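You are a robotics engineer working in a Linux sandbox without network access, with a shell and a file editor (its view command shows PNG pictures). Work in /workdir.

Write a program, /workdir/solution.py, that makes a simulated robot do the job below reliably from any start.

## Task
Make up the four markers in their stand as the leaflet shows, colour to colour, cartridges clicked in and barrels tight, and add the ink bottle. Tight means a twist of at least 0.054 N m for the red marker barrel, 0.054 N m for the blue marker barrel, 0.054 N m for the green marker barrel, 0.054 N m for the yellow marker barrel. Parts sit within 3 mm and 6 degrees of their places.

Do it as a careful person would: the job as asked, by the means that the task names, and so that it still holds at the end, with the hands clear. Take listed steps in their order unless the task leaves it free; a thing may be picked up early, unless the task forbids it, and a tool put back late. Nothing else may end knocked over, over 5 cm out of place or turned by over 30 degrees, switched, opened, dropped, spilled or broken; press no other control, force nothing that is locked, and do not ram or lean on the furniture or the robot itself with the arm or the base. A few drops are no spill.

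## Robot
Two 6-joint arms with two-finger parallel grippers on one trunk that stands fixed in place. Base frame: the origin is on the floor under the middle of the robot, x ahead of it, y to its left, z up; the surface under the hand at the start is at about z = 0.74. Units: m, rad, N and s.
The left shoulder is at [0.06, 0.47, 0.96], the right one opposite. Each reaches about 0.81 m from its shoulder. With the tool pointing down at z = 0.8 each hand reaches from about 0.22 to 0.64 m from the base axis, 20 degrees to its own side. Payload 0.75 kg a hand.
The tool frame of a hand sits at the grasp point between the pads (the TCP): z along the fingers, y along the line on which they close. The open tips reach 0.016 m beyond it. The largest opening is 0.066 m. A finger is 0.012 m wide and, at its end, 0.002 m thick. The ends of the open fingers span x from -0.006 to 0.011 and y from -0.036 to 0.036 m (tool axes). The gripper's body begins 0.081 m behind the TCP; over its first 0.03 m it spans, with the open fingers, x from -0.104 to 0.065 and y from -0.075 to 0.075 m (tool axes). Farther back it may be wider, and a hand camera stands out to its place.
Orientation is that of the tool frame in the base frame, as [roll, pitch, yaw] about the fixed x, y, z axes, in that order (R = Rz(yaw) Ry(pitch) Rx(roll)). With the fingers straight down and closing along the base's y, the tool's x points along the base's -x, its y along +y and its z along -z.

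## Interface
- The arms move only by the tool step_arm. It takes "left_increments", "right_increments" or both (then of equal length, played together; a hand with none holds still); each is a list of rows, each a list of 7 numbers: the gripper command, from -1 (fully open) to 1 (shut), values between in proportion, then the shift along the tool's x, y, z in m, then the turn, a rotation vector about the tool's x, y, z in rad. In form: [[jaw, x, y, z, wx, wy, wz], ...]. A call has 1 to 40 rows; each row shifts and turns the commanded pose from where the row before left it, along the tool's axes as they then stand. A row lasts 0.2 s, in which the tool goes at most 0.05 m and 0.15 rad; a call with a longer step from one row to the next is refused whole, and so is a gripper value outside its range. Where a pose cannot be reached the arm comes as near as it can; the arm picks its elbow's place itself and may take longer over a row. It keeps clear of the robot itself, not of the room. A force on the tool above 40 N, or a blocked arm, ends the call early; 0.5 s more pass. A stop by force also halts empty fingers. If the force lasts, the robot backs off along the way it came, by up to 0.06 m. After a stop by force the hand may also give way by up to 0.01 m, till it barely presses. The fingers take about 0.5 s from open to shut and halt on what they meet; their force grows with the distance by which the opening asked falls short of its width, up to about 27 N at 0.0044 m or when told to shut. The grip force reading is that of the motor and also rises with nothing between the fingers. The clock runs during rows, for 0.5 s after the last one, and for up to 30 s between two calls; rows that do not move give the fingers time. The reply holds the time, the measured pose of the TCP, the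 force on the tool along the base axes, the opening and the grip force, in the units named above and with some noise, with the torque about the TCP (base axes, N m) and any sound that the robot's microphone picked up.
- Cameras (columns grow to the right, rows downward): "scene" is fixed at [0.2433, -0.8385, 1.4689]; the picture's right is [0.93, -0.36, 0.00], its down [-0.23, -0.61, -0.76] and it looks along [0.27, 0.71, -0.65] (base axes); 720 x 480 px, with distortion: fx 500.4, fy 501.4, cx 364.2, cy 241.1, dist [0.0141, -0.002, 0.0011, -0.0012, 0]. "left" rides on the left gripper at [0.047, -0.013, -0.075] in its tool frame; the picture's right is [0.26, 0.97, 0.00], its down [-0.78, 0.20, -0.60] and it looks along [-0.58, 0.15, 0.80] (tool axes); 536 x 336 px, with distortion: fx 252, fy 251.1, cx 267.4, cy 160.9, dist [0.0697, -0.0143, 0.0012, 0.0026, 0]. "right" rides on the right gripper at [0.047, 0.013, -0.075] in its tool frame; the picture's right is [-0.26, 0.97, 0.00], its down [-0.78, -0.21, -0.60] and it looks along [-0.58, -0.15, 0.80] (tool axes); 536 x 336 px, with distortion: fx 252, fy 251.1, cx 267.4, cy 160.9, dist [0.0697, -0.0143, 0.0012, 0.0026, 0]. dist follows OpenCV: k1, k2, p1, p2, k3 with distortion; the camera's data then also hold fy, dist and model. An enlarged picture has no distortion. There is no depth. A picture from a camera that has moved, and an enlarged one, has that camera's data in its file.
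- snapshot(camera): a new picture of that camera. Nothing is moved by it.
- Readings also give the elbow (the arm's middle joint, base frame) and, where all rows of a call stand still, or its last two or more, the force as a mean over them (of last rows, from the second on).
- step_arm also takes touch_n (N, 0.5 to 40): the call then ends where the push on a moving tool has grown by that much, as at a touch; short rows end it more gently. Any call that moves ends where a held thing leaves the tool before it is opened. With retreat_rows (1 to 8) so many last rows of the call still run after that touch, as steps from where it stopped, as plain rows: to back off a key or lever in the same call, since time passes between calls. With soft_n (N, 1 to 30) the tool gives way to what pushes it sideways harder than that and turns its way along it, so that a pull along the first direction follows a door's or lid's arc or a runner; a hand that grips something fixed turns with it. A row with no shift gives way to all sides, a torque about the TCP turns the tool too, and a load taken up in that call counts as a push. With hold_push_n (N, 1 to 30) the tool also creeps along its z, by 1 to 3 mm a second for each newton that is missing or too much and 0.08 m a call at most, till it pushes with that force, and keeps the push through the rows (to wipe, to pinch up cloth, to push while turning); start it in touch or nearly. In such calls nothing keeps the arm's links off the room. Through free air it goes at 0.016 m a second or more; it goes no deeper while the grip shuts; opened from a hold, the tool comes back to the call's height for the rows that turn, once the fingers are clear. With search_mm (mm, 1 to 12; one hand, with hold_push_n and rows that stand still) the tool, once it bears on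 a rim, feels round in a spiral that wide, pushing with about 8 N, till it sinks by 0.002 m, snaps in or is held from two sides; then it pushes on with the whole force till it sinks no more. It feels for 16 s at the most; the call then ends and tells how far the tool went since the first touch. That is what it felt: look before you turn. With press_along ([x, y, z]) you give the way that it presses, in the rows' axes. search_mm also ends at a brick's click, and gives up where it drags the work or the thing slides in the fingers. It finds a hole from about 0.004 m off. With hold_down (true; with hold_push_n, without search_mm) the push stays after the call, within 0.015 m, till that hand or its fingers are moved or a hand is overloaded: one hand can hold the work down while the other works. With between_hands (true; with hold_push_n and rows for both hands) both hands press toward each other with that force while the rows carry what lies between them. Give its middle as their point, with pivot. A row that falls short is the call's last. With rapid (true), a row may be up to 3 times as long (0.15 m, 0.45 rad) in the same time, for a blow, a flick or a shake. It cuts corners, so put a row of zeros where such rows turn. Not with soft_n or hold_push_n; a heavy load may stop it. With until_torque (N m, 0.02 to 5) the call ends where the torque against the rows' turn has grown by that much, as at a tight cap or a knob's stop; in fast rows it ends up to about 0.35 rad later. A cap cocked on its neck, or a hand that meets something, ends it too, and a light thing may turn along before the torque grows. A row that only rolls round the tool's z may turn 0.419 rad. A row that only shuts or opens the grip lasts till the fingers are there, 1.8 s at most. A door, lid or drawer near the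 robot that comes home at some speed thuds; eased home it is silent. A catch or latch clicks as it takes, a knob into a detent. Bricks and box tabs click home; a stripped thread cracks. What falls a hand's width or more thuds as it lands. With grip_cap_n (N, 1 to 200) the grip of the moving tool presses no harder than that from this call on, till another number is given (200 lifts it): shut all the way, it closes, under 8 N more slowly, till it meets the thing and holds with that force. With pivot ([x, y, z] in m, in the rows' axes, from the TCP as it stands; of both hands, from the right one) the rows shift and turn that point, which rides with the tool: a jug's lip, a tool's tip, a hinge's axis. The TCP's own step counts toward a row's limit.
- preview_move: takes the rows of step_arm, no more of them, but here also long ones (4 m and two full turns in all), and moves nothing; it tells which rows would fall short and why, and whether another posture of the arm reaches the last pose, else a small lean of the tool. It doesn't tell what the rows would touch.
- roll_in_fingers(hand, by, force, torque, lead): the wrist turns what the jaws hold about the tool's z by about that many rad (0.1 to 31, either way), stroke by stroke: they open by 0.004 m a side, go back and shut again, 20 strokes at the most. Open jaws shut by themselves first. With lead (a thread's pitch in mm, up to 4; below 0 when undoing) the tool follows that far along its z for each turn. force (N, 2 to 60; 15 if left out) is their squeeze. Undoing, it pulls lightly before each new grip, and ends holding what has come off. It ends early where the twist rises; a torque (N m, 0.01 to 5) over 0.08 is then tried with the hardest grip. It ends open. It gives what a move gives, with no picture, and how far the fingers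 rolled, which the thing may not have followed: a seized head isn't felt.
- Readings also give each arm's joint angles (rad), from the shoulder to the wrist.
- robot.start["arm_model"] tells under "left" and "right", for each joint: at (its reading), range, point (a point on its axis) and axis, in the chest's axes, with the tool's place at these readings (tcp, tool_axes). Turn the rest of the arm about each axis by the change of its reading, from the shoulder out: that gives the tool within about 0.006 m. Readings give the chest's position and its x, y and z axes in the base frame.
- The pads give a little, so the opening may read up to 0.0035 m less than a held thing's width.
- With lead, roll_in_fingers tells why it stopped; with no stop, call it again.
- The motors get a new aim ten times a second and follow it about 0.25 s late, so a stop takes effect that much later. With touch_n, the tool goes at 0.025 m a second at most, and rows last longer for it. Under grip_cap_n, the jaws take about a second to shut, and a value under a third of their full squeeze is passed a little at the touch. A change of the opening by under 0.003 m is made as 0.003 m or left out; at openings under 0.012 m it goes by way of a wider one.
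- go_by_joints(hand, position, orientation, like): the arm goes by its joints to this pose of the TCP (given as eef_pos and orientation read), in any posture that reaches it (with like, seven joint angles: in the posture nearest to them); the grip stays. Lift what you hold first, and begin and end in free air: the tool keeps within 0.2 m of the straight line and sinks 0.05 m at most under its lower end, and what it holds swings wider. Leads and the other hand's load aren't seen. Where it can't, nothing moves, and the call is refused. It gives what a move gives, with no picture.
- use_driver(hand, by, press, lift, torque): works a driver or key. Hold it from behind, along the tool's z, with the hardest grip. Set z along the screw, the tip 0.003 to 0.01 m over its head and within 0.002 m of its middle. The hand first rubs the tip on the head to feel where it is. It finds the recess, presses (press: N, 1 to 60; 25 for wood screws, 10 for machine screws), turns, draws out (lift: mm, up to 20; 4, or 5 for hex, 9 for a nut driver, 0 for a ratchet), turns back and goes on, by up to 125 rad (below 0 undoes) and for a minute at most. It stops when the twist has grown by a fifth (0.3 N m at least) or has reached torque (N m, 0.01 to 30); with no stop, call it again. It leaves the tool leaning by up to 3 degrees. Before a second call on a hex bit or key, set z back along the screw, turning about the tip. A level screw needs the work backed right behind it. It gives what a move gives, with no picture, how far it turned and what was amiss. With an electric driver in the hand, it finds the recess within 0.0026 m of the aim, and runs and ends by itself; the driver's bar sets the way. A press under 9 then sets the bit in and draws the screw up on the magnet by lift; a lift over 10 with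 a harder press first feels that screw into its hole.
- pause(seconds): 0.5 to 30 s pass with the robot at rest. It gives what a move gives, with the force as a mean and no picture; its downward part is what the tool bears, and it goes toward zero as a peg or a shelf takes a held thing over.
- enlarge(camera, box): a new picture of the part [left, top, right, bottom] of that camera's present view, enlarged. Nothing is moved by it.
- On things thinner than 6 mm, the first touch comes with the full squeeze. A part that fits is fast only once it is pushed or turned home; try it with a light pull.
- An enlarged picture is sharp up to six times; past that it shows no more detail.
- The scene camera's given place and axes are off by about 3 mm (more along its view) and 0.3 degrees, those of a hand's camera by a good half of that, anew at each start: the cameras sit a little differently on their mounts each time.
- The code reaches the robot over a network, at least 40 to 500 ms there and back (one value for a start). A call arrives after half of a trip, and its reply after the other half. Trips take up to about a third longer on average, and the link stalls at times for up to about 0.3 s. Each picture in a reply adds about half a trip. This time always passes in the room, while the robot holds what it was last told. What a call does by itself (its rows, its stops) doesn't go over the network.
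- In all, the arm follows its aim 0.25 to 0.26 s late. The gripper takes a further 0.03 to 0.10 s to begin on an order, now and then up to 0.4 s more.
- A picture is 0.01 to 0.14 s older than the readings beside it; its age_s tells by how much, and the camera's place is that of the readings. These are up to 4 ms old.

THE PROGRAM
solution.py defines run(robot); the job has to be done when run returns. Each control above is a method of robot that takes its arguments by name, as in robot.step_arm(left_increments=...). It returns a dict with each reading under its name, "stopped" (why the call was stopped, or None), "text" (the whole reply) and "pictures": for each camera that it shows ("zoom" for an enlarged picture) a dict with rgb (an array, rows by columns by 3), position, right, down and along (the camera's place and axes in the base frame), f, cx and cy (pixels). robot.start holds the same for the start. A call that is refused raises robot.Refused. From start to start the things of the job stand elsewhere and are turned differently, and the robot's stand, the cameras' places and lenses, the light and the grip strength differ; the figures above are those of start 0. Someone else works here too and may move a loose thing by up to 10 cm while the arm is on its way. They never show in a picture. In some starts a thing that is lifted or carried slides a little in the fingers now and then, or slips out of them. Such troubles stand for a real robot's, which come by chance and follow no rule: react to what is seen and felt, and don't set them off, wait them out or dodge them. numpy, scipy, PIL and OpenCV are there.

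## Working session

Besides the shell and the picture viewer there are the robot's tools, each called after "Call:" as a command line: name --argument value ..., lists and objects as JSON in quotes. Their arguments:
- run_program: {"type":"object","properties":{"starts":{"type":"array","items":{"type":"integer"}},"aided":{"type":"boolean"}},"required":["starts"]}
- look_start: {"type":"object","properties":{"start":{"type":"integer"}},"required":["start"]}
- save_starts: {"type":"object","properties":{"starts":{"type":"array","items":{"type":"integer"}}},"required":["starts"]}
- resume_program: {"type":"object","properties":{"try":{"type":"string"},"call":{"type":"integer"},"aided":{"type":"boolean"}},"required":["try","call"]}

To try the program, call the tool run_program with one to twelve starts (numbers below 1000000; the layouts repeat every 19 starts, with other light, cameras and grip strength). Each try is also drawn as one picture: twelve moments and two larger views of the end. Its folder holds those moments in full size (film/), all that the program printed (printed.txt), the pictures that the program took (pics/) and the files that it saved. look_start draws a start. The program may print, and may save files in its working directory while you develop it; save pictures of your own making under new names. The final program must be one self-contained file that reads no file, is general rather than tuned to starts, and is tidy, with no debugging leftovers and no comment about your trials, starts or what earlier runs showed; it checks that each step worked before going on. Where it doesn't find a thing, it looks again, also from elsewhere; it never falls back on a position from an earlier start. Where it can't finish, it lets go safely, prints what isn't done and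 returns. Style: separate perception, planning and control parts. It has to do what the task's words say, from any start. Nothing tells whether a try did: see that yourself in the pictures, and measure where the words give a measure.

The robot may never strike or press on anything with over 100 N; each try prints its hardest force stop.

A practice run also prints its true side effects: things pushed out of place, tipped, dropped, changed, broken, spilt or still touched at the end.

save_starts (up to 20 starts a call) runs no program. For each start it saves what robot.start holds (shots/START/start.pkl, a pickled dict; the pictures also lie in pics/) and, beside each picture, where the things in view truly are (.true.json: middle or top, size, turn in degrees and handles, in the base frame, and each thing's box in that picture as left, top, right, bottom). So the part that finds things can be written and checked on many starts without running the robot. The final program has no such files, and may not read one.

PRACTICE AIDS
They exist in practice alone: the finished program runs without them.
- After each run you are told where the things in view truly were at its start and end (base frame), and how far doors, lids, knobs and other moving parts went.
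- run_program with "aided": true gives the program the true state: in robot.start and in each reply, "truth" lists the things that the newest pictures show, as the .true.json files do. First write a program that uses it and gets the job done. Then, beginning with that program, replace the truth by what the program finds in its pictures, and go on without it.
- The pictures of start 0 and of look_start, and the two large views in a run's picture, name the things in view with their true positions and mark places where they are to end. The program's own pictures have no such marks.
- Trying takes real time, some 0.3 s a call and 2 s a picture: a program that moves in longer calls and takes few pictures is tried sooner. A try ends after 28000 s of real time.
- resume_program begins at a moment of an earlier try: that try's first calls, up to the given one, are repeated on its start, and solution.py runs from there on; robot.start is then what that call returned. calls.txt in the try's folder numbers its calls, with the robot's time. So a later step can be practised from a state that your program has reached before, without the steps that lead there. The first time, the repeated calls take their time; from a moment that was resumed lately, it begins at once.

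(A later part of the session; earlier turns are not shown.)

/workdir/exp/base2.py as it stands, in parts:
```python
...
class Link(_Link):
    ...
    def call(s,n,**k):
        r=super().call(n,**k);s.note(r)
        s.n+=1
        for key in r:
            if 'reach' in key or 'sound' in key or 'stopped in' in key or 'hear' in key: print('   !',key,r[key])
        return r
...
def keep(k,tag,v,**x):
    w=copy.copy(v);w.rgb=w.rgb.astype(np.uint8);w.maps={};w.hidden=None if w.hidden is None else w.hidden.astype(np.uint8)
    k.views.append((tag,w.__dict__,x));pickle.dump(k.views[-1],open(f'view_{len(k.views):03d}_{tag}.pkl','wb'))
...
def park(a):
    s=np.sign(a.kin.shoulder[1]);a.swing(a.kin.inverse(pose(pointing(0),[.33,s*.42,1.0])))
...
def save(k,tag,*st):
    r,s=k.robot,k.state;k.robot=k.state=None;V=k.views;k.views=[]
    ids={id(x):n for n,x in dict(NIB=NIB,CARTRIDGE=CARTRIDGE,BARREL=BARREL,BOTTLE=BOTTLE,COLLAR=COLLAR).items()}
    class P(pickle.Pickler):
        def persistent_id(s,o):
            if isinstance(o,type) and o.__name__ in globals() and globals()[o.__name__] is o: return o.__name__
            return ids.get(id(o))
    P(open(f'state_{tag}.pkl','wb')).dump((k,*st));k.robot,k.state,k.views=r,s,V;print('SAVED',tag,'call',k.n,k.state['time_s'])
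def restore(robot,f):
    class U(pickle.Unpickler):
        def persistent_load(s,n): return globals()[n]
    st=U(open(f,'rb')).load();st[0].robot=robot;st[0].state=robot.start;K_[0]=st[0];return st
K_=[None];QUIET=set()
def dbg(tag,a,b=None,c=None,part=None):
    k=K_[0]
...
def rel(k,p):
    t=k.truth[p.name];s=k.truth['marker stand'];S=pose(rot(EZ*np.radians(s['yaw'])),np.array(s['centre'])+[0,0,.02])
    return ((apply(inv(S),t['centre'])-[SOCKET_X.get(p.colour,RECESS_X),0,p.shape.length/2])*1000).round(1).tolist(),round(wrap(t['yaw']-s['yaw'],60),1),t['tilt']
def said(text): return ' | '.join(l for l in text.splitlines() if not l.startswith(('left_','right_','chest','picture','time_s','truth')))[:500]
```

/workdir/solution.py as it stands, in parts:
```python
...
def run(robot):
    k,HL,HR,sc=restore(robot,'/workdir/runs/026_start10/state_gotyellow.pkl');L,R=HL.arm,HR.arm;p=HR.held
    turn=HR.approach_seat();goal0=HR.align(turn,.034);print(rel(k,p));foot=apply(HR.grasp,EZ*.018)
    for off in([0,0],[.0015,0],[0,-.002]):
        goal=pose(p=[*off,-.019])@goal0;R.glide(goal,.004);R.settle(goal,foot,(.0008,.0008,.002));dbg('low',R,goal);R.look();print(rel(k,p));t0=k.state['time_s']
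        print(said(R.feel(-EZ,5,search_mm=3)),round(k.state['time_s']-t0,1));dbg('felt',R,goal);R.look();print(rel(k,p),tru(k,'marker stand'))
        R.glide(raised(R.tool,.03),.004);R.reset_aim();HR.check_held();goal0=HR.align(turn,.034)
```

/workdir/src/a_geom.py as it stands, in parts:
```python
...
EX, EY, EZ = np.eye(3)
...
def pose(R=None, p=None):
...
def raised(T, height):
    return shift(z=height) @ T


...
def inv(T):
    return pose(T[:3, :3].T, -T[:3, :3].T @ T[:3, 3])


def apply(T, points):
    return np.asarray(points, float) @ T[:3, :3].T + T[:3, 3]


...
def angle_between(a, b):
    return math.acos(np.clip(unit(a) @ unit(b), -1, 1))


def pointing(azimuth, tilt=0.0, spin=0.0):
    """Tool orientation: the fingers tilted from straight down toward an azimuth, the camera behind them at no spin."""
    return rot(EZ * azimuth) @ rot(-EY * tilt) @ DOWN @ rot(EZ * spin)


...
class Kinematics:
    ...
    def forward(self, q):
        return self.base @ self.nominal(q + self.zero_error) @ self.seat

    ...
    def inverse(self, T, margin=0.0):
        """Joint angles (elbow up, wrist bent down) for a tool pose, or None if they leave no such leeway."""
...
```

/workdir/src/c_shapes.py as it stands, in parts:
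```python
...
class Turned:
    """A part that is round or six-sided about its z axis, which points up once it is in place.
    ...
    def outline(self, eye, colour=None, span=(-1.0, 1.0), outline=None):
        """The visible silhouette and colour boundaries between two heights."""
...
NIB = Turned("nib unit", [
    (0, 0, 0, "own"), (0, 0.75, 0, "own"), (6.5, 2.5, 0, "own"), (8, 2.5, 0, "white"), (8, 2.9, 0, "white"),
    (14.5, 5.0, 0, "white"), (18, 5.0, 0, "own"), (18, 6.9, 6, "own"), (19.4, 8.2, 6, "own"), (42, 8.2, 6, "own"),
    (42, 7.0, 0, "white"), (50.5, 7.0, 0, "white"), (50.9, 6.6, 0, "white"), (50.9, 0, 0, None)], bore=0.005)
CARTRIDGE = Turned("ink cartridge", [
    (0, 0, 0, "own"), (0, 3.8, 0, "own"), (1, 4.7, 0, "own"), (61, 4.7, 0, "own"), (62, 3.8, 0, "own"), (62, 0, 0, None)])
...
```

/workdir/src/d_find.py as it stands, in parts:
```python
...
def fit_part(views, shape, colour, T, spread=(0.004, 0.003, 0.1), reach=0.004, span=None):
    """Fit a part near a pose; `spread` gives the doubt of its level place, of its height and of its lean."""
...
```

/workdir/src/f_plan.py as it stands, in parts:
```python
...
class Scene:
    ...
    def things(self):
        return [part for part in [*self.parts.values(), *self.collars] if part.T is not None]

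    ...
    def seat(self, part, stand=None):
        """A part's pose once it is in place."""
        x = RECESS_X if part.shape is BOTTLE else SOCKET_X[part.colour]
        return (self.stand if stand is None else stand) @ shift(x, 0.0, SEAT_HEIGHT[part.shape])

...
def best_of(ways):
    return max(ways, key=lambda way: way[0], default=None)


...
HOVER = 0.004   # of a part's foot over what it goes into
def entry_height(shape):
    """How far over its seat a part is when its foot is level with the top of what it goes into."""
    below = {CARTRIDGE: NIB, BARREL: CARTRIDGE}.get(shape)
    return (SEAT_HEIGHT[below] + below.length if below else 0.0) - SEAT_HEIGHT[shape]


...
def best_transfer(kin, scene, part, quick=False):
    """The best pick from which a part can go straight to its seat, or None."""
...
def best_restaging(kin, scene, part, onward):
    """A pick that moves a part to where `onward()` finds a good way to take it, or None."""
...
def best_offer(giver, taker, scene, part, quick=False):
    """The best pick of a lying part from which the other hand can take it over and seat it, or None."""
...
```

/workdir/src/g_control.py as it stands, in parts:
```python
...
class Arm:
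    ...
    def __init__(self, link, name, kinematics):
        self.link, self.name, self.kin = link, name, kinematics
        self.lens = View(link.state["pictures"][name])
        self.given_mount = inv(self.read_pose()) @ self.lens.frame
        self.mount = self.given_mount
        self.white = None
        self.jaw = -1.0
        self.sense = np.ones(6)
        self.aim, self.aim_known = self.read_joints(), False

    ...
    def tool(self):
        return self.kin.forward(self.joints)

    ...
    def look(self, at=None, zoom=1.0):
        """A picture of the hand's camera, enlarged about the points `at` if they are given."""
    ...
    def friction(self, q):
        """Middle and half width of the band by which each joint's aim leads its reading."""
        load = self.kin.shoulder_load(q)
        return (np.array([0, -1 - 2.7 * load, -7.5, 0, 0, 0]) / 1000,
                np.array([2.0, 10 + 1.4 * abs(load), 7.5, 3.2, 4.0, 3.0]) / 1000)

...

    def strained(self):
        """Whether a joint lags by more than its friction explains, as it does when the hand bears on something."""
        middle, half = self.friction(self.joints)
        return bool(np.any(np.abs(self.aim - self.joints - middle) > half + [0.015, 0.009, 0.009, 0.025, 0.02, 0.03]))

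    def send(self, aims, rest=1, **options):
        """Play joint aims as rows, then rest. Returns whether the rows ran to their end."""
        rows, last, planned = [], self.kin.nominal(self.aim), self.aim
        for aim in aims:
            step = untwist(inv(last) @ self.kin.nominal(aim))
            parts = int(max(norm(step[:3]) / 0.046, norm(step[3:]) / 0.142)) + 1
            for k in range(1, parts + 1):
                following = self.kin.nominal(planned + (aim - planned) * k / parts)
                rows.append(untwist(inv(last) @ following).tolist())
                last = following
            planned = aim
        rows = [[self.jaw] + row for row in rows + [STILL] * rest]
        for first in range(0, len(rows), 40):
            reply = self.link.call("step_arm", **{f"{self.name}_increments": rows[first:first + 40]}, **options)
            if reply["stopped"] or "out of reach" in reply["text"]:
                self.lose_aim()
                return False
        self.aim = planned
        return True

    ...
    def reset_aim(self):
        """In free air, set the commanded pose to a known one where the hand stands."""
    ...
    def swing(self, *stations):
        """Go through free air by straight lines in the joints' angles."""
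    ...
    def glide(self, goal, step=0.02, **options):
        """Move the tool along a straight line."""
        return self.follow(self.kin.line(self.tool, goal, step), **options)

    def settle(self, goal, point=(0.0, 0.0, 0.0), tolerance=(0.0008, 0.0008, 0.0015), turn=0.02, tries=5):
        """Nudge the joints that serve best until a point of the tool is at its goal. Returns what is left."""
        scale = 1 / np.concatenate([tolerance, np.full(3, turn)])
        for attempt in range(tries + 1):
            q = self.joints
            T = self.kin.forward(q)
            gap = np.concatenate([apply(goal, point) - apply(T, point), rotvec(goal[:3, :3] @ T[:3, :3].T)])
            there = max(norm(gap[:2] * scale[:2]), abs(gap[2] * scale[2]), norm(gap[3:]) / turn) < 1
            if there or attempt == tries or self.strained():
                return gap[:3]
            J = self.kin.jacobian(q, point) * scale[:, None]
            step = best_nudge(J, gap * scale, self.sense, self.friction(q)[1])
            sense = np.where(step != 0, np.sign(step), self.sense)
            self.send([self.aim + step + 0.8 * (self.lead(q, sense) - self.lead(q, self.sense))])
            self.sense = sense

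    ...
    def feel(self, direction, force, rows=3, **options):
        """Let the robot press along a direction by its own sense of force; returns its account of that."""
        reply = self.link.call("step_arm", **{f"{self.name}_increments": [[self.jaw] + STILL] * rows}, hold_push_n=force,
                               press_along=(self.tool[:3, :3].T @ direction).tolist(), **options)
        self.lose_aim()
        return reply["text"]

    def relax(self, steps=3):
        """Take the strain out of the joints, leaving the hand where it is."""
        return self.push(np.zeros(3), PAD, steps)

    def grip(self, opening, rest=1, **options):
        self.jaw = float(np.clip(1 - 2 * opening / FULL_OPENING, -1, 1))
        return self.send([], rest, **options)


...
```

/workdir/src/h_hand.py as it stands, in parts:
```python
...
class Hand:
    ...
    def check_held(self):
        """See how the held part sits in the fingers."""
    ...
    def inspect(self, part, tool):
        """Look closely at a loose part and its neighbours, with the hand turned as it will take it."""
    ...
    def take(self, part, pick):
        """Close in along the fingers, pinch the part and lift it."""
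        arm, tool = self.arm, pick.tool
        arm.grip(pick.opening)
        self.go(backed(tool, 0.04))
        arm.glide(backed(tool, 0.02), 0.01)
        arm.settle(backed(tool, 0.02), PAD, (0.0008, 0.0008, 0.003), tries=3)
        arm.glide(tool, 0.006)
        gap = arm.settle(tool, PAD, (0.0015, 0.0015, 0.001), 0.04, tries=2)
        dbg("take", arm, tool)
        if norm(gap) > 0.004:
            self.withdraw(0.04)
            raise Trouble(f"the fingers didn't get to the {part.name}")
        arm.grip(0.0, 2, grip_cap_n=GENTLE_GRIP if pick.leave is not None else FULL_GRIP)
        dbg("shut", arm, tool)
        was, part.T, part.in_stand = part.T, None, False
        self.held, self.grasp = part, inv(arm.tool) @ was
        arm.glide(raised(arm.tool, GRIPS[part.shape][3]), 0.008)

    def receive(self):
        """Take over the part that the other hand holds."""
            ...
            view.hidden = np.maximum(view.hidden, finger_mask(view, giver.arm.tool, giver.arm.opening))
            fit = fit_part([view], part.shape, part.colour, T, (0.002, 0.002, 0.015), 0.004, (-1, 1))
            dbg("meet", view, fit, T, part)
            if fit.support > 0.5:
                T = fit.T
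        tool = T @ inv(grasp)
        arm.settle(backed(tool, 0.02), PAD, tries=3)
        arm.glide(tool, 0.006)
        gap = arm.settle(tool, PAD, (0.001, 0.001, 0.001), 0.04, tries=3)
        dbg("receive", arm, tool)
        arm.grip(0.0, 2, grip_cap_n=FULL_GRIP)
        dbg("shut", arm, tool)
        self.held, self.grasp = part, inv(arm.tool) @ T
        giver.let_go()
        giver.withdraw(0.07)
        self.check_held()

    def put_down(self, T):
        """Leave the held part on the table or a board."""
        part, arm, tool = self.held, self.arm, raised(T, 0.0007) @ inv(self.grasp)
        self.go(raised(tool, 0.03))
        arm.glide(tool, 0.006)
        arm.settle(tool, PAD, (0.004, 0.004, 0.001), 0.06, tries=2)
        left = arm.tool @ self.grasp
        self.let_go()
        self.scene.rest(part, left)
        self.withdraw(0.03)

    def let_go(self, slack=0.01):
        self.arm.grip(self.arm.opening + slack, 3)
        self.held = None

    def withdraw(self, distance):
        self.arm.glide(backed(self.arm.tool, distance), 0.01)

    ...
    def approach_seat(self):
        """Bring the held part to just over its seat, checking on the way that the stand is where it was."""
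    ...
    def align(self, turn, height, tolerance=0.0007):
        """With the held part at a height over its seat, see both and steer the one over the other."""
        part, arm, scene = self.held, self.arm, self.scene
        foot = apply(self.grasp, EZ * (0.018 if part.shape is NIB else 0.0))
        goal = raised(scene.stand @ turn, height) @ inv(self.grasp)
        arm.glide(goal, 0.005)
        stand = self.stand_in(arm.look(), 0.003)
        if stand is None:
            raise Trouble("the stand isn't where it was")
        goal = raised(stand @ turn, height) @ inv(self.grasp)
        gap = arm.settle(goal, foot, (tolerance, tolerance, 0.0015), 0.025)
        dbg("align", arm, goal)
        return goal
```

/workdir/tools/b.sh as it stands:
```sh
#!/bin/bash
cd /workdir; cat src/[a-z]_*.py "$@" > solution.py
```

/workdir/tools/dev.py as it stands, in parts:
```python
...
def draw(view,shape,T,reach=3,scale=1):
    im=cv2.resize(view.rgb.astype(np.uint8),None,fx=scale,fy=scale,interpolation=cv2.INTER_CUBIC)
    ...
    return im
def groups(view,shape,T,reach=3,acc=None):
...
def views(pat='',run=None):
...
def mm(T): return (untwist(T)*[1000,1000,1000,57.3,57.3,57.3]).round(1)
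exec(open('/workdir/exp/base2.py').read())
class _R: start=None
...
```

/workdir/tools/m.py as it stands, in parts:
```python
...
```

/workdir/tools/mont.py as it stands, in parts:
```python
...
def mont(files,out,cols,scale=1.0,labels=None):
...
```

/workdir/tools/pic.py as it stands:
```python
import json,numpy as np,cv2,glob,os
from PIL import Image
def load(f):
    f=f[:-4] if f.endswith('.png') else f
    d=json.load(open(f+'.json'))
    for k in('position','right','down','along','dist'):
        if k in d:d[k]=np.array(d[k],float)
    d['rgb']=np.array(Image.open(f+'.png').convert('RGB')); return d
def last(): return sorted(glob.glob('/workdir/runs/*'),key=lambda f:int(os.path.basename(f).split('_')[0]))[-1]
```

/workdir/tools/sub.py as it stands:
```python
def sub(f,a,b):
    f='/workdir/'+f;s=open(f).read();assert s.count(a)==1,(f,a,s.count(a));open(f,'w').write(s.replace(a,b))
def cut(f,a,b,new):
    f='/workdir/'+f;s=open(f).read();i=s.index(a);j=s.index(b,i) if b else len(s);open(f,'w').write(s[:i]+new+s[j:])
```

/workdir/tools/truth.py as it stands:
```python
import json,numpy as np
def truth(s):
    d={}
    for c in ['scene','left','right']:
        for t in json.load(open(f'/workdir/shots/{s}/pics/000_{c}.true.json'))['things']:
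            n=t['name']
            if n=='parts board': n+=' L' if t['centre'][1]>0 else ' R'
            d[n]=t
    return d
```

Call:
resume_program --try "026_start10" --call 136 --aided true

```text
start 10: the program ran to its end; ended at 363 s after 52 calls; force stops 0; side effects: markers nib3 is still touched; picture: runs/027_start10/film.png
truly, at the start (base frame, m): marker stand middle [0.405, -0.015, 0.76], turned 66.0 degrees; red nib unit middle [0.401, 0.368, 0.756], turned -37.0 degrees; blue nib unit middle [0.393, 0.308, 0.756], turned -4.0 degrees; green nib unit middle [0.356, 0.247, 0.756], turned 108.0 degrees; yellow nib unit middle [0.354, 0.305, 0.756], turned 102.0 degrees; ink bottle middle [0.313, -0.446, 0.779], turned -9.0 degrees; red ink cartridge middle [0.511, 0.255, 0.779], turned -90.0 degrees; red marker barrel middle [0.442, -0.407, 0.789], turned -83.0 degrees; blue ink cartridge middle [0.512, 0.371, 0.779], turned -90.0 degrees; blue marker barrel middle [0.43, -0.318, 0.789], turned -83.0 degrees; green ink cartridge middle [0.51, 0.197, 0.779], turned -90.0 degrees; green marker barrel middle [0.346, -0.329, 0.789], turned -83.0 degrees; yellow ink cartridge middle [0.511, 0.313, 0.779], turned -90.0 degrees; yellow marker barrel middle [0.358, -0.418, 0.789], turned -83.0 degrees; parts board middle [0.456, 0.286, 0.753], turned -90.0 degrees; parts board middle [0.454, -0.385, 0.752], turned -83.0 degrees
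truly, at the end (base frame, m): marker stand middle [0.405, -0.015, 0.76], turned 66.0 degrees; red nib unit middle [0.401, 0.368, 0.756], turned -37.0 degrees; blue nib unit middle [0.393, 0.308, 0.756], turned -4.0 degrees; green nib unit middle [0.404, -0.015, 0.775], turned -174.0 degrees; yellow nib unit middle [0.425, 0.033, 0.812], turned 66.0 degrees; ink bottle middle [0.313, -0.446, 0.779], turned -9.0 degrees; red ink cartridge middle [0.511, 0.255, 0.779], turned -90.0 degrees; red marker barrel middle [0.442, -0.407, 0.789], turned -83.0 degrees; blue marker barrel middle [0.43, -0.318, 0.789], turned -83.0 degrees; green ink cartridge middle [0.51, 0.197, 0.779], turned -90.0 degrees; green marker barrel middle [0.346, -0.329, 0.789], turned -83.0 degrees; yellow marker barrel middle [0.358, -0.418, 0.789], turned -83.0 degrees; parts board middle [0.456, 0.286, 0.753], turned -90.0 degrees; marker set leaflet middle [0.774, -0.032, 0.873], turned -89.0 degrees; parts board middle [0.454, -0.385, 0.752], turned -83.0 degrees
ght joints allow a turn about the tool's z of: [3.142, -2.793] | the right tool went since the first touch: [-0.0005, -0.0039, -0.0123] | stopped in row 3 (right hand): it sank and bears again, or is held from two sides; the commanded pose is now the measured one 9.7
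  felt 146 [  1.1  -0.3 -16.3] lag [ 0. 25.  8.  0.  0.  0.] F [-3.3, -3.4, 0.2] w 0.0153
([-0.5, -0.1, -29.4], 0.0, 2) ([0.405, -0.015, 0.76], 66.0, 0)
  held 150 v3 ([0.4, 0.3, 0.6, 0.5, -0.0, -0.4], 0.76, 101) ([0.425, 0.033, 0.814], 66.0, 2)
  stand 152 v4 ([-0.2, -0.3, 1.0, -0.1, 0.2, 0.0], 0.97, 109) 
  align 157 [-1.1 -1.1 -2. ] lag [ 2.  8.  3. -3. -2. -1.] F [-8.2, -11.2, 0.1] w 0.0153
  low 159 [ 0.2 -0.3 -0.2] lag [-0. 20.  1.  1.  2.  0.] F [-3.0, -2.2, 2.0] w 0.0153
([-2.3, -0.9, -15.4], 1.0, 1)
   ! stopped in row 3 (right hand) it sank and bears again, or is held from two sides; the commanded pose is now the measured one
right joints allow a turn about the tool's z of: [3.142, -2.793] | the right tool went since the first touch: [-0.0001, 0.0003, -0.0108] | stopped in row 3 (right hand): it sank and bears again, or is held from two sides; the commanded pose is now the measured one 4.4
  felt 161 [ -0.1   1.  -15.8] lag [ 0. 25.  8.  0.  0.  0.] F [-3.7, -4.3, -0.7] w 0.0153
([-0.5, -0.1, -29.4], 0.0, 0) ([0.405, -0.015, 0.76], 66.0, 0)
  held 165 v5 ([-0.8, -0.1, 0.1, -0.2, 1.2, -0.0], 0.83, 112) ([0.427, 0.034, 0.817], 67.0, 1)
  stand 167 v6 ([0.0, -0.1, 1.0, -0.1, 0.2, -0.1], 0.95, 107) 
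  align 169 [ 0.2 -0.2  0.6] lag [ -3. -26.   7.  -1.  -4.   1.] F [9.2, 14.4, -0.6] w 0.0153
  low 175 [0.5 0.7 1.8] lag [-3. 16. -5.  3.  3. -1.] F [-12.4, -14.9, 1.0] w 0.0153
([-2.8, 0.0, -12.4], 0.0, 0)
   ! stopped in row 3 (right hand) it sank and bears again, or is held from two sides; the commanded pose is now the measured one
right joints allow a turn about the tool's z of: [3.142, -2.793] | the right tool went since the first touch: [0.0001, 0.0005, -0.0109] | stopped in row 3 (right hand): it sank and bears again, or is held from two sides; the commanded pose is now the measured one 4.1
  felt 177 [  1.5   3.2 -15.6] lag [ 0. 25.  8.  0.  0.  0.] F [-2.8, -4.3, 1.2] w 0.0153
([-0.5, -0.1, -29.4], 0.0, 0) ([0.405, -0.015, 0.76], 66.0, 0)
  held 181 v7 ([-0.5, 0.0, 0.1, 0.1, 0.6, -0.0], 0.78, 106) ([0.425, 0.032, 0.813], 66.0, 0)
  stand 183 v8 ([-0.0, 0.1, 1.2, -0.1, 0.2, -0.1], 0.96, 107) 
  align 188 [0.5 1.  1.5] lag [  2. -23.   5.  -8.  -3.   3.] F [11.9, 15.7, -0.2] w 0.0153
```

```bash
cd /workdir; cat >> src/h_hand.py <<'E'

    def insert(self, force):
        """Put the held part into its seat, feeling for the way in. Returns how far short of the seat it ended."""
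        part, arm = self.held, self.arm
        turn = self.approach_seat()
        goal = self.align(turn, entry_height(part.shape) + HOVER)
        seated = raised(goal, -entry_height(part.shape) - HOVER)
        if part.shape is NIB:
            goal = raised(goal, -NIB_POINT - 0.001)
            arm.glide(goal, 0.004)
            arm.settle(goal, apply(self.grasp, EZ * NIB_POINT), (0.0008, 0.0008, 0.002), tries=3)
        text = arm.feel(-EZ, force, search_mm=3)
        dbg("felt", arm, seated);dbg("said", said(text))
        return (arm.tool @ self.grasp)[2, 3] - (seated @ self.grasp)[2, 3]
E
python - <<'E'
exec(open('/workdir/tools/sub.py').read())
sub('src/h_hand.py','(0.018 if part.shape is NIB else 0.0)','(NIB_POINT if part.shape is NIB else 0.0)')
sub('src/c_shapes.py','CARTRIDGE = Turned','NIB_POINT = 0.018   # how far the point stands out from the six-sided body\nCARTRIDGE = Turned')
sub('exp/base2.py',"if 'reach' in key or 'sound' in key or 'stopped in' in key or 'hear' in key: print","if 'reach' in key or 'sound' in key or 'hear' in key or 'micro' in key or 'stopped in' in key and 'it sank' not in r[key]: print")
sub('exp/base2.py',"('left_','right_','chest',","('left_','right_','chest','left joints','right joints',")
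E
cat > exp/e18.py <<'E'
def done(k,H,p):
    H.arm.look();print('IN',rel(k,p));H.let_go();H.withdraw(.05);keep(k,'out',H.arm.look());print('END',rel(k,p));p.T=H.scene.seat(p);p.in_stand=True
def run(robot):
    k,HL,HR,sc=restore(robot,'/workdir/runs/026_start10/state_gotyellow.pkl');L,R=HL.arm,HR.arm;p=HR.held;QUIET.update({'meet','receive','shut','take','stand'})
    g=sc.parts[NIB,'green'];g.T=sc.seat(g)
    for i in range(3):
        print(HR.insert(5));done(k,HR,p);HR.park()
        P=[p for p in sc.things() if p.shape is NIB and not p.in_stand]
        if not P: break
        w=best_of((w.merit,p,w) for p in P for w in [best_offer(L.kin,R.kin,sc,p)] if w)
        if not w:
            _,p,w=best_of((w.merit,p,w) for p in P for w in [best_restaging(L.kin,sc,p,lambda:best_offer(L.kin,R.kin,sc,p,True))] if w)
            L.grip(w.opening);HL.inspect(p,w.tool);w=best_restaging(L.kin,sc,p,lambda:best_offer(L.kin,R.kin,sc,p,True));HL.take(p,w);print('restage',L.opening,w.width);HL.put_down(w.leave);w=best_offer(L.kin,R.kin,sc,p)
        else: _,p,w=w
        L.grip(w.opening);HL.inspect(p,w.tool);w=best_offer(L.kin,R.kin,sc,p)
        HL.take(p,w);HL.check_held();HR.receive();HL.park()
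    save(k,'nibs',HL,HR,sc)
    for c in('red','blue'):
        p=sc.parts[CARTRIDGE,c];w=best_transfer(L.kin,sc,p);print(c,w.merit,np.degrees(angle_between(w.tool[:3,2],-EZ)))
        L.grip(w.opening);HL.inspect(p,w.tool);w=best_transfer(L.kin,sc,p);HL.take(p,w);HL.check_held();save(k,'cart'+c,HL,HR,sc)
        print(HL.insert(8));L.look();print(rel(k,p))
        for F in(14,20,26): print(F,said(L.feel(-EZ,F,rows=10)));dbg('pressed',L);L.look();print(rel(k,p))
        L.relax();done(k,HL,p)
    HL.park();save(k,'carts',HL,HR,sc)
E
tools/b.sh exp/base2.py exp/e18.py
```

```text
(no output)
```

Call:
resume_program --try "026_start10" --call 136 --aided true

```text
start 10: the program crashed; ended at 333 s after 23 calls; force stops 0; side effects: none; picture: runs/028_start10/film.png
truly, at the start (base frame, m): marker stand middle [0.405, -0.015, 0.76], turned 66.0 degrees; red nib unit middle [0.401, 0.368, 0.756], turned -37.0 degrees; blue nib unit middle [0.393, 0.308, 0.756], turned -4.0 degrees; green nib unit middle [0.356, 0.247, 0.756], turned 108.0 degrees; yellow nib unit middle [0.354, 0.305, 0.756], turned 102.0 degrees; ink bottle middle [0.313, -0.446, 0.779], turned -9.0 degrees; red ink cartridge middle [0.511, 0.255, 0.779], turned -90.0 degrees; red marker barrel middle [0.442, -0.407, 0.789], turned -83.0 degrees; blue ink cartridge middle [0.512, 0.371, 0.779], turned -90.0 degrees; blue marker barrel middle [0.43, -0.318, 0.789], turned -83.0 degrees; green ink cartridge middle [0.51, 0.197, 0.779], turned -90.0 degrees; green marker barrel middle [0.346, -0.329, 0.789], turned -83.0 degrees; yellow ink cartridge middle [0.511, 0.313, 0.779], turned -90.0 degrees; yellow marker barrel middle [0.358, -0.418, 0.789], turned -83.0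 degrees; parts board middle [0.456, 0.286, 0.753], turned -90.0 degrees; parts board middle [0.454, -0.385, 0.752], turned -83.0 degrees
truly, at the end (base frame, m): marker stand middle [0.405, -0.015, 0.76], turned 66.0 degrees; red nib unit middle [0.4, 0.369, 0.756], turned -37.0 degrees; blue nib unit middle [0.393, 0.308, 0.756], turned -4.0 degrees; green nib unit middle [0.404, -0.015, 0.775], turned -174.0 degrees; yellow nib unit middle [0.426, 0.032, 0.775], turned 66.0 degrees; ink bottle middle [0.313, -0.446, 0.779], turned -9.0 degrees; red ink cartridge middle [0.51, 0.255, 0.779], turned -90.0 degrees; red marker barrel middle [0.442, -0.407, 0.789], turned -83.0 degrees; blue ink cartridge middle [0.511, 0.371, 0.779], turned -90.0 degrees; blue marker barrel middle [0.43, -0.318, 0.789], turned -83.0 degrees; green ink cartridge middle [0.51, 0.197, 0.779], turned -90.0 degrees; green marker barrel middle [0.346, -0.329, 0.789], turned -83.0 degrees; yellow ink cartridge middle [0.511, 0.313, 0.779], turned -90.0 degrees; yellow marker barrel middle [0.358, -0.418, 0.789], turned -83.0 degrees; parts board middle [0.456, 0.286, 0.753], turned -90.0 degrees; parts board middle [0.454, -0.385, 0.752], turned -83.0 degrees
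  align 141 [-0.2 -0.4  0.7] lag [ 1. 16. 11.  3. -8. -2.] F [3.0, 3.7, 3.5] w 0.0153
  felt 145 [ 1.5  1.1 -0.7] lag [ 0. 25.  8.  0.  0.  0.] F [-4.0, -4.7, 0.2] w 0.0153
  said 145 the right tool went since the first touch: [0.0002, -0.0003, -0.011] | stopped in row 3 (right hand): it sank and bears again, or is held from two sides; the commanded pose is now the measured one 
-0.0006512612251684535
IN ([-0.5, -0.1, -29.4], 0.0, 1)
END ([-0.5, -0.1, -30.5], 0.0, 0)
  inspect 154 v2 ([1.9, -0.2, 0.1, 0.3, -0.7, -8.0], 0.86, 149) ([0.393, 0.308, 0.756], -4.0, 90)
Traceback (most recent call last):
  File "solution.py", line 1933, in run
    HL.take(p,w);HL.check_held();HR.receive();HL.park()
    ~~~~~~~^^^^^
  File "solution.py", line 1712, in take
    raise Trouble(f"the fingers didn't get to the {part.name}")
<run_path>.Trouble: the fingers didn't get to the blue nib unit
```

```bash
cd /workdir; cat $(ls -d runs/* | tail -1)/printed.txt | cut -c1-260 | head -70
```

```text
  align 141 [-0.2 -0.4  0.7] lag [ 1. 16. 11.  3. -8. -2.] F [3.0, 3.7, 3.5] w 0.0153
  felt 145 [ 1.5  1.1 -0.7] lag [ 0. 25.  8.  0.  0.  0.] F [-4.0, -4.7, 0.2] w 0.0153
  said 145 the right tool went since the first touch: [0.0002, -0.0003, -0.011] | stopped in row 3 (right hand): it sank and bears again, or is held from two sides; the commanded pose is now the measured one 
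-0.0006512612251684535
IN ([-0.5, -0.1, -29.4], 0.0, 1)
END ([-0.5, -0.1, -30.5], 0.0, 0)
  inspect 154 v2 ([1.9, -0.2, 0.1, 0.3, -0.7, -8.0], 0.86, 149) ([0.393, 0.308, 0.756], -4.0, 90)
Traceback (most recent call last):
  File "solution.py", line 1933, in run
    HL.take(p,w);HL.check_held();HR.receive();HL.park()
    ~~~~~~~^^^^^
  File "solution.py", line 1712, in take
    raise Trouble(f"the fingers didn't get to the {part.name}")
<run_path>.Trouble: the fingers didn't get to the blue nib unit
```

```bash
cd /workdir; tail -12 runs/028*/calls.txt | cut -c1-200; ls runs/028*/ runs/028*/film; SC=1.2 python tools/m.py 2; python - <<'E'
exec(open('/workdir/tools/dev.py').read())
from PIL import Image
a=Image.open('/workdir/v/a.png');f=sorted(glob.glob('/workdir/runs/028*/film/*'));b=Image.open(f[-3]);print(f[-3],b.size)
im=Image.new('RGB',(a.width+b.width,max(a.height,b.height)));im.paste(a,(0,0));im.paste(b,(a.width,0));im.save('/workdir/v/a.png')
E
```

```text
148 312.4 s step_arm
149 312.7 s snapshot
150 313.8 s go_by_joints
151 318.7 s step_arm
152 320.6 s step_arm
153 325.2 s step_arm
154 325.4 s enlarge
155 327.4 s step_arm
156 328.5 s step_arm
157 329.9 s step_arm
158 331.4 s step_arm
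159 333.2 s step_arm
runs/028_start10/:
calls.txt
film
film.png
pics
printed.txt
solution.py
view_001_out.pkl
view_002_inspect.pkl

runs/028_start10/film:
00_282s.png
01_282s.png
02_298s.png
03_298s.png
04_298s.png
05_314s.png
06_314s.png
07_331s.png
08_331s.png
09_331s.png
10_333s.png
11_333s.png
['002_inspect']
/workdir/runs/028_start10/film/09_331s.png (640, 400)
```

View /workdir/v/a.png

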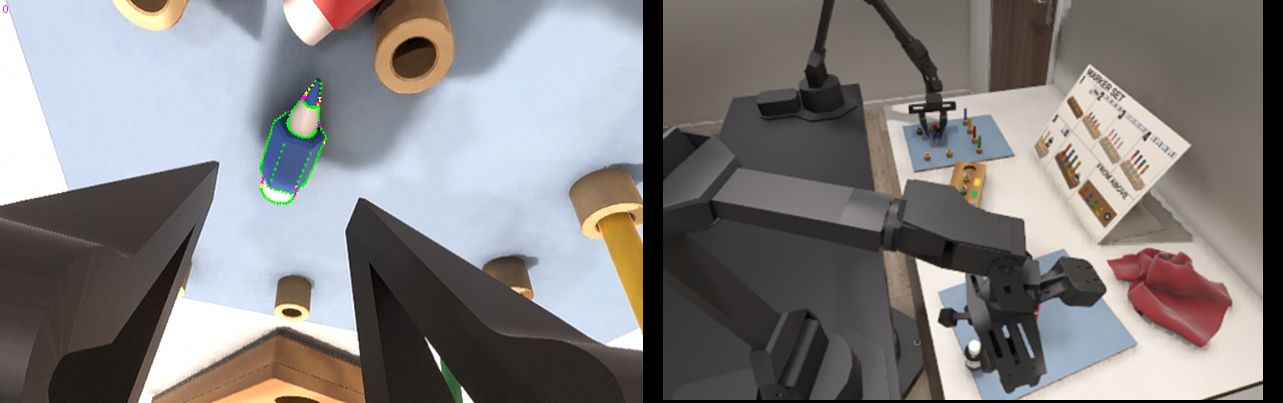

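```bash
cd /workdir; cp exp/e18.py exp/e19.py; cat >> exp/e19.py <<'E'
def run(robot):
    k,HL,HR,sc=restore(robot,'/workdir/runs/026_start10/state_gotyellow.pkl');L,R=HL.arm,HR.arm;p=HR.held;QUIET.update({'meet','receive','shut','take','stand','align','said'})
    q0=L.joints;q1=L.kin.inverse(pose(pointing(0),[.42,.4,.92]))
    def probe(t): L.swing(q1);dbg(t,L,L.kin.forward(q1));L.swing(q0);dbg(t,L,L.kin.forward(q0))
    probe('first');R.reset_aim();probe('after joints');L.reset_aim();probe('own reset')
    HR.insert(5);probe('after search');L.reset_aim();print(said(R.feel(-EZ,5)));probe('after plain push')
E
tools/b.sh exp/base2.py exp/e19.py
```

```text
(no output)
```

Call:
resume_program --try "026_start10" --call 136

```text
start 10: the program ran to its end; ended at 353 s after 25 calls; force stops 0; side effects: markers nib3 is still touched; picture: runs/029_start10/film.png
truly, at the start (base frame, m): marker stand middle [0.405, -0.015, 0.76], turned 66.0 degrees; red nib unit middle [0.401, 0.368, 0.756], turned -37.0 degrees; blue nib unit middle [0.393, 0.308, 0.756], turned -4.0 degrees; green nib unit middle [0.356, 0.247, 0.756], turned 108.0 degrees; yellow nib unit middle [0.354, 0.305, 0.756], turned 102.0 degrees; ink bottle middle [0.313, -0.446, 0.779], turned -9.0 degrees; red ink cartridge middle [0.511, 0.255, 0.779], turned -90.0 degrees; red marker barrel middle [0.442, -0.407, 0.789], turned -83.0 degrees; blue ink cartridge middle [0.512, 0.371, 0.779], turned -90.0 degrees; blue marker barrel middle [0.43, -0.318, 0.789], turned -83.0 degrees; green ink cartridge middle [0.51, 0.197, 0.779], turned -90.0 degrees; green marker barrel middle [0.346, -0.329, 0.789], turned -83.0 degrees; yellow ink cartridge middle [0.511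, 0.313, 0.779], turned -90.0 degrees; yellow marker barrel middle [0.358, -0.418, 0.789], turned -83.0 degrees; parts board middle [0.456, 0.286, 0.753], turned -90.0 degrees; parts board middle [0.454, -0.385, 0.752], turned -83.0 degrees
truly, at the end (base frame, m): marker stand middle [0.404, -0.017, 0.76], turned 66.0 degrees; green nib unit middle [0.404, -0.016, 0.775], turned -174.0 degrees; yellow nib unit middle [0.425, 0.031, 0.776], turned 66.0 degrees; ink bottle middle [0.313, -0.446, 0.779], turned -9.0 degrees; red ink cartridge middle [0.511, 0.255, 0.779], turned -90.0 degrees; red marker barrel middle [0.442, -0.407, 0.789], turned -83.0 degrees; blue ink cartridge middle [0.512, 0.371, 0.779], turned -90.0 degrees; blue marker barrel middle [0.43, -0.318, 0.789], turned -83.0 degrees; green ink cartridge middle [0.51, 0.197, 0.779], turned -90.0 degrees; green marker barrel middle [0.346, -0.329, 0.789], turned -83.0 degrees; yellow marker barrel middle [0.358, -0.418, 0.789], turned -83.0 degrees; parts board middle [0.456, 0.286, 0.753], turned -90.0 degrees; marker set leaflet middle [0.774, -0.032, 0.873], turned -89.0 degrees; parts board middle [0.454, -0.385, 0.752], turned -83.0 degrees
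  first 137 [ 1.7  1.  -1.2] lag [ 4.  9. -1. -4. -6.  9.] F [-8.9, 3.1, 0.5] w 0.0252
  first 138 [ 3.8 -0.3 -0.8] lag [ -7. -27.  17.   2.   6.  -7.] F [10.2, 1.3, 0.4] w 0.0252
  after joints 140 [ 3.1 -0.5 -0.1] lag [ 1.  7.  6. -1. -8.  3.] F [-5.1, 2.0, 1.6] w 0.0252
  after joints 141 [ 3.1 -1.4 -2.2] lag [-10. -28.  13.   2.   7.  -7.] F [9.5, 2.0, 0.8] w 0.0252
  own reset 143 [0.4 0.3 0.2] lag [  3.  14.  -3.  -4. -10.   5.] F [-7.8, 1.8, 0.3] w 0.0252
  own reset 144 [-0.5 -0.6 -1.5] lag [ -2. -16.   5.   1.   3.  -3.] F [9.2, 1.2, 1.0] w 0.0252
  felt 155 [ 0.2  0.3 -0.7] lag [ 0. 25.  8.  0.  0.  0.] F [8.7, 11.6, 10.0] w 0.0153
  after search 156 [ 1.2  0.9 -1.2] lag [ 7. 11. -4. -6. -4. 11.] F [-9.3, 2.6, 0.5] w 0.0252
  after search 157 [ 1.4 -0.9 -0.7] lag [ -5. -22.  12.   1.   1.  -8.] F [8.9, 2.1, 0.7] w 0.0252

  after plain push 160 [ 1.5  2.  -0.5] lag [ 9. 11. -1. -4. -8. 13.] F [-9.8, 2.5, 0.8] w 0.0252
  after plain push 161 [ 0.6 -0.2 -1.6] lag [ -1. -21.   9.   0.   3.  -1.] F [9.2, 2.7, 0.0] w 0.0252
```

```bash
cd /workdir; python - <<'E'
exec(open('/workdir/tools/sub.py').read())
f='src/g_control.py'
cut(f,'    def strained(self)','    def send(','''    def excess(self):
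        """By how much each joint lags behind its aim beyond what its friction explains."""
        middle, half = self.friction(self.joints)
        lag = self.aim - self.joints - middle
        return lag - np.clip(lag, -half, half)

    def strained(self):
        """Whether the joints lag more than they last did in free air, as when the hand bears on something."""
        return bool(np.any(np.abs(self.excess() - self.free_excess) > [0.015, 0.009, 0.009, 0.025, 0.02, 0.03]))

''')
sub(f,'''        self.sense = np.ones(6)
''','''        self.sense, self.free_excess = np.ones(6), np.zeros(6)
''')
sub(f,'turn=0.02, tries=5):','turn=0.02, tries=5, free=True):')
sub(f,'''Returns what is left."""
''','''Returns what is left.

        Unless the hand is known to be `free`, it gives up on feeling something in its way.
        """
''')
sub(f,'''            if there or attempt == tries or self.strained():
''','''            if free:
                self.free_excess = self.excess()
            if there or attempt == tries or self.strained():
''')
f='src/h_hand.py'
sub(f,'(0.0015, 0.0015, 0.001), 0.04, tries=2)','(0.0015, 0.0015, 0.001), 0.04, tries=2, free=False)')
sub(f,'(0.001, 0.001, 0.001), 0.04, tries=3)','(0.001, 0.001, 0.001), 0.04, tries=3, free=False)')
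sub(f,'(0.004, 0.004, 0.001), 0.06, tries=2)','(0.004, 0.004, 0.001), 0.06, tries=2, free=False)')
sub(f,'(0.0008, 0.0008, 0.002), tries=3)','(0.0008, 0.0008, 0.002), tries=3, free=False)')
sub('exp/base2.py',"K_[0]=st[0];return st","K_[0]=st[0]\n    for h in st[1:3]: h.arm.aim_known=False;h.arm.free_excess=np.zeros(6)\n    return st")
sub('exp/e18.py',"'shut','take',","'shut',")
E
tools/b.sh exp/base2.py exp/e18.py
```

```text
(no output)
```

Call:
resume_program --try "026_start10" --call 136 --aided true

```text
start 10: the program crashed; ended at 568 s after 154 calls; force stops 0; side effects: markers ink0 is still touched; picture: runs/030_start10/film.png
truly, at the start (base frame, m): marker stand middle [0.405, -0.015, 0.76], turned 66.0 degrees; red nib unit middle [0.401, 0.368, 0.756], turned -37.0 degrees; blue nib unit middle [0.393, 0.308, 0.756], turned -4.0 degrees; green nib unit middle [0.356, 0.247, 0.756], turned 108.0 degrees; yellow nib unit middle [0.354, 0.305, 0.756], turned 102.0 degrees; ink bottle middle [0.313, -0.446, 0.779], turned -9.0 degrees; red ink cartridge middle [0.511, 0.255, 0.779], turned -90.0 degrees; red marker barrel middle [0.442, -0.407, 0.789], turned -83.0 degrees; blue ink cartridge middle [0.512, 0.371, 0.779], turned -90.0 degrees; blue marker barrel middle [0.43, -0.318, 0.789], turned -83.0 degrees; green ink cartridge middle [0.51, 0.197, 0.779], turned -90.0 degrees; green marker barrel middle [0.346, -0.329, 0.789], turned -83.0 degrees; yellow ink cartridge middle [0.511, 0.313, 0.779], turned -90.0 degrees; yellow marker barrel middle [0.358, -0.418, 0.789], turned -83.0 degrees; parts board middle [0.456, 0.286, 0.753], turned -90.0 degrees; parts board middle [0.454, -0.385, 0.752], turned -83.0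 degrees
truly, at the end (base frame, m): marker stand middle [0.405, -0.015, 0.76], turned 66.0 degrees; green nib unit middle [0.404, -0.015, 0.775], turned -174.0 degrees; yellow nib unit middle [0.426, 0.032, 0.775], turned 66.0 degrees; ink bottle middle [0.313, -0.446, 0.779], turned -9.0 degrees; red ink cartridge middle [0.507, 0.255, 0.805], turned -91.0 degrees; red marker barrel middle [0.442, -0.407, 0.789], turned -83.0 degrees; blue ink cartridge middle [0.507, 0.371, 0.779], turned -91.0 degrees; blue marker barrel middle [0.43, -0.318, 0.789], turned -83.0 degrees; green ink cartridge middle [0.505, 0.197, 0.779], turned -91.0 degrees; green marker barrel middle [0.346, -0.329, 0.789], turned -83.0 degrees; yellow ink cartridge middle [0.507, 0.313, 0.779], turned -91.0 degrees; yellow marker barrel middle [0.358, -0.418, 0.789], turned -83.0 degrees; parts board middle [0.451, 0.287, 0.753], turned -91.0 degrees; parts board middle [0.454, -0.385, 0.752], turned -83.0 degrees; marker set leaflet middle [0.774, -0.032, 0.873], turned -89.0 degrees
9)
  align 200 [-0.3 -0.4 -0.9] lag [  2.   8.  12.   1. -11.   2.] F [1.3, 0.0, 3.1] w 0.0153
  felt 204 [ 0.6  0.9 -0.8] lag [ 0. 20.  8.  0.  0.  0.] F [-3.0, -8.2, 10.6] w 0.0153
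  said 204 the right tool went since the first touch: [-0.0009, -0.0006, 0.0] 
-0.0007618619901447188
IN ([-0.8, 0.6, -29.4], -1.0, 1)
END ([-0.8, 0.6, -30.5], 0.0, 0)
  inspect 213 v7 ([0.2, 0.6, 0.7, 0.8, 0.2, -0.8], 0.98, 161) ([0.401, 0.368, 0.756], -37.0, 90)
  take 218 [ 0.5  0.6 -0.2] lag [ 7. 10.  3. -5.  6.  5.] F [-5.0, 3.4, 1.6] w 0.03
restage 0.0135 0.014
  inspect 229 v8 ([-0.8, -0.0, -3.4, 0.4, 0.7, 0.8], 0.88, 155) ([0.427, 0.291, 0.756], -37.0, 90)
  take 238 [-1.9  1.  -0.8] lag [-2. 13.  6. 11.  2. -4.] F [-5.9, 0.5, 2.7] w 0.0345
  held 241 v9 ([-2.7, -0.2, 0.8, -0.3, 2.5, -0.0], 0.9, 123) ([0.427, 0.292, 0.795], -34.0, 90)
  held 246 v10 ([0.1, -0.0, 0.0, -0.2, -0.3, -0.2], 0.73, 107) ([0.367, 0.021, 0.879], -13.0, 50)
  held 259 v11 ([0.5, -0.5, -1.1, -1.1, 0.7, 0.1], 0.78, 101) ([0.368, 0.02, 0.879], -13.0, 48)
  align 267 [-0.1 -0.  -1.3] lag [ 2. 12.  8.  2. -3. -3.] F [2.9, 2.6, 3.7] w 0.0153
  felt 269 [1.3 0.3 1.1] lag [ 0. 18.  8.  0.  0.  0.] F [-1.8, -0.8, 0.9] w 0.0153
  said 269 the right tool went since the first touch: [0.0006, 0.0003, -0.0111] | stopped in row 3 (right hand): it sank and bears again, or is held from two sides; the commanded pose is now the measured one 
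0.0010833608491015445
IN ([0.1, -0.3, -29.4], 0.0, 0)
END ([0.1, -0.3, -30.5], 0.0, 0)
SAVED nibs call 275 544.3
red 2.4327296919752737 25.460796529005826
  inspect 278 v13 ([-1.7, -1.7, 1.4, -2.0, 1.4, 0.0], 1.0, 73) ([0.511, 0.255, 0.779], -90.0, 0)
  take 287 [ 1.  -0.5 -0.1] lag [ 5. -0.  1. -5. -0.  7.] F [-11.0, 2.9, 1.2] w 0.0246
  held 290 v14 ([1.3, -7.4, 1.8, -9.2, -0.9, -0.1], 0.79, 67) ([0.507, 0.255, 0.804], -91.0, 3)
SAVED cartred call 290 567.3
Traceback (most recent call last):
  File "solution.py", line 1950, in run
    print(HL.insert(8));L.look();print(rel(k,p))
          ~~~~~~~~~^^^
  File "solution.py", line 1816, in insert
    turn = self.approach_seat()
  File "solution.py", line 1787, in approach_seat
    raise Trouble(f"the {part.name} can't be put in as it is held")
<run_path>.Trouble: the red ink cartridge can't be put in as it is held
```

```bash
cd /workdir; head -24 runs/030*/printed.txt | cut -c1-170 | grep -v said; SC=1 python tools/m.py 13 14;  python - <<'E'
exec(open('/workdir/tools/dev.py').read())
a,b=views('','030')[12:14]
for v in(a,b): print(v.joints,v.tool[:3,3],v.tool[:3,2],v.x['T'][:3,3],v.x['T'][:3,2],v.x['prior'][:3,2])
E
```

```text
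  align 147 [-1.  -1.  -0.9] lag [  1. -27.  -1.   2.  -7.  -4.] F [1.9, 1.3, -0.5] w 0.0153
  felt 151 [2.3 3.7 4.8] lag [ 0. 25.  8.  0.  0.  0.] F [-3.9, -6.8, -0.4] w 0.0153
0.004839323808576768
IN ([0.4, 0.3, -23.4], 0.0, 9)
END ([-0.5, -0.1, -30.5], 0.0, 0)
  inspect 161 v2 ([1.8, -0.5, 0.1, 0.3, -0.7, -8.2], 0.89, 155) ([0.393, 0.308, 0.756], -4.0, 90)
  take 169 [-0.2 -0.3 -0.8] lag [ 2. 14. -3.  0.  6. -2.] F [-5.6, 1.7, 2.2] w 0.0351
  held 172 v3 ([-0.5, 0.1, 0.1, -0.2, 0.5, 0.2], 0.72, 103) ([0.392, 0.308, 0.794], -4.0, 90)
  held 177 v4 ([0.2, -0.8, 0.5, -0.5, -0.4, 9.8], 0.52, 74) ([0.367, 0.019, 0.88], -5.0, 49)
  held 192 v5 ([0.8, -0.8, -1.7, -0.8, 0.7, 1.0], 0.67, 90) ([0.369, 0.018, 0.88], -5.0, 49)
  align 200 [-0.3 -0.4 -0.9] lag [  2.   8.  12.   1. -11.   2.] F [1.3, 0.0, 3.1] w 0.0153
  felt 204 [ 0.6  0.9 -0.8] lag [ 0. 20.  8.  0.  0.  0.] F [-3.0, -8.2, 10.6] w 0.0153
-0.0007618619901447188
IN ([-0.8, 0.6, -29.4], -1.0, 1)
END ([-0.8, 0.6, -30.5], 0.0, 0)
  inspect 213 v7 ([0.2, 0.6, 0.7, 0.8, 0.2, -0.8], 0.98, 161) ([0.401, 0.368, 0.756], -37.0, 90)
  take 218 [ 0.5  0.6 -0.2] lag [ 7. 10.  3. -5.  6.  5.] F [-5.0, 3.4, 1.6] w 0.03
restage 0.0135 0.014
  inspect 229 v8 ([-0.8, -0.0, -3.4, 0.4, 0.7, 0.8], 0.88, 155) ([0.427, 0.291, 0.756], -37.0, 90)
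  take 238 [-1.9  1.  -0.8] lag [-2. 13.  6. 11.  2. -4.] F [-5.9, 0.5, 2.7] w 0.0345
  held 241 v9 ([-2.7, -0.2, 0.8, -0.3, 2.5, -0.0], 0.9, 123) ([0.427, 0.292, 0.795], -34.0, 90)
  held 246 v10 ([0.1, -0.0, 0.0, -0.2, -0.3, -0.2], 0.73, 107) ([0.367, 0.021, 0.879], -13.0, 50)
['013_inspect', '014_held']
[ 0.1173  0.3952  1.5697  0.4867  1.1472 -1.6099] [0.5072 0.3313 0.9176] [ 0.0184 -0.4268 -0.9041] [0.5102 0.2516 0.7468] [-0.0108  0.0421  0.9991] [-0.0348  0.0068  0.9994]
[ 0.2769  0.606   1.4977  0.5072  1.0327 -1.5292] [0.5073 0.2554 0.8384] [-0.0569 -0.4129 -0.909 ] [0.5062 0.2468 0.7738] [0.0088 0.1517 0.9884] [ 0.0235 -0.0086  0.9997]
```

View /workdir/v/a.png

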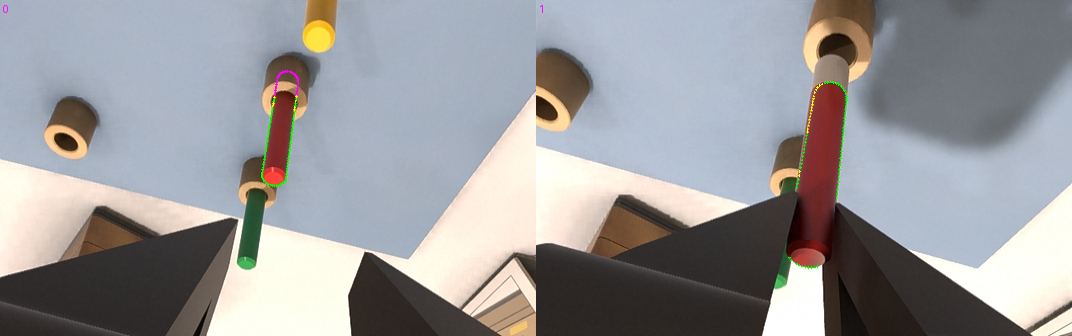

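```bash
cd /workdir; python - <<'E'
exec(open('/workdir/tools/dev.py').read())
v=views('','030')[13];P=v.x['prior'];ims=[]
for w in(7,8,9,10,12):
    K=Turned("c",[(0,0,0,"white"),(0,3.9,0,"white"),(.8,4.6,0,"white"),(w,4.6,0,"own"),(w,4.7,0,"own"),(61,4.7,0,"own"),(62,3.8,0,"own"),(62,0,0,None)])
    f=fit_part([v],K,'red',P,(.003,.003,.1),.004,(-1,1));print(w,mm(inv(P)@f.T),round(f.support,2),round(f.rms,2),groups(v,lambda e:K.outline(e,'red'),f.T,6))
    ims.append(draw(v,lambda e:K.outline(e,'red'),f.T,scale=2)[60:580,480:760])
mont(ims,'v/a.png',5,.8)
E
```

```text
7 [-0.3 -0.3 -0.5  0.6  1.3  0. ] 0.79 0.45 {'flank2': 0.17, 'flank4': -0.0, 'rim2': -0.0, 'rim3': -0.34, 'rim6': -0.01}
8 [ 0.1 -2.6  1.7 -5.1  0.3 -0. ] 0.84 0.6 {'flank2': 0.23, 'flank4': 0.02, 'rim2': 0.59, 'rim3': -0.11, 'rim4': 0.0, 'rim6': -0.01}
9 [ 0.  -1.9  1.6 -4.3  0.3  0. ] 0.81 0.51 {'flank2': 0.2, 'flank4': 0.0, 'rim2': 0.75, 'rim3': -0.11, 'rim4': 0.01, 'rim6': -0.0}
10 [-0.1 -1.6  0.6 -2.5  0.7  0. ] 0.86 0.53 {'flank2': 0.19, 'flank4': 0.01, 'rim2': 1.04, 'rim3': -0.11, 'rim4': 0.0, 'rim5': 0.03, 'rim6': -0.02}
12 [-0.3 -0.1 -0.3  0.3  1.3 -0. ] 0.96 0.41 {'flank2': 0.16, 'flank4': 0.01, 'rim2': 0.01, 'rim3': -0.09, 'rim4': -0.01, 'rim6': -0.01}
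```

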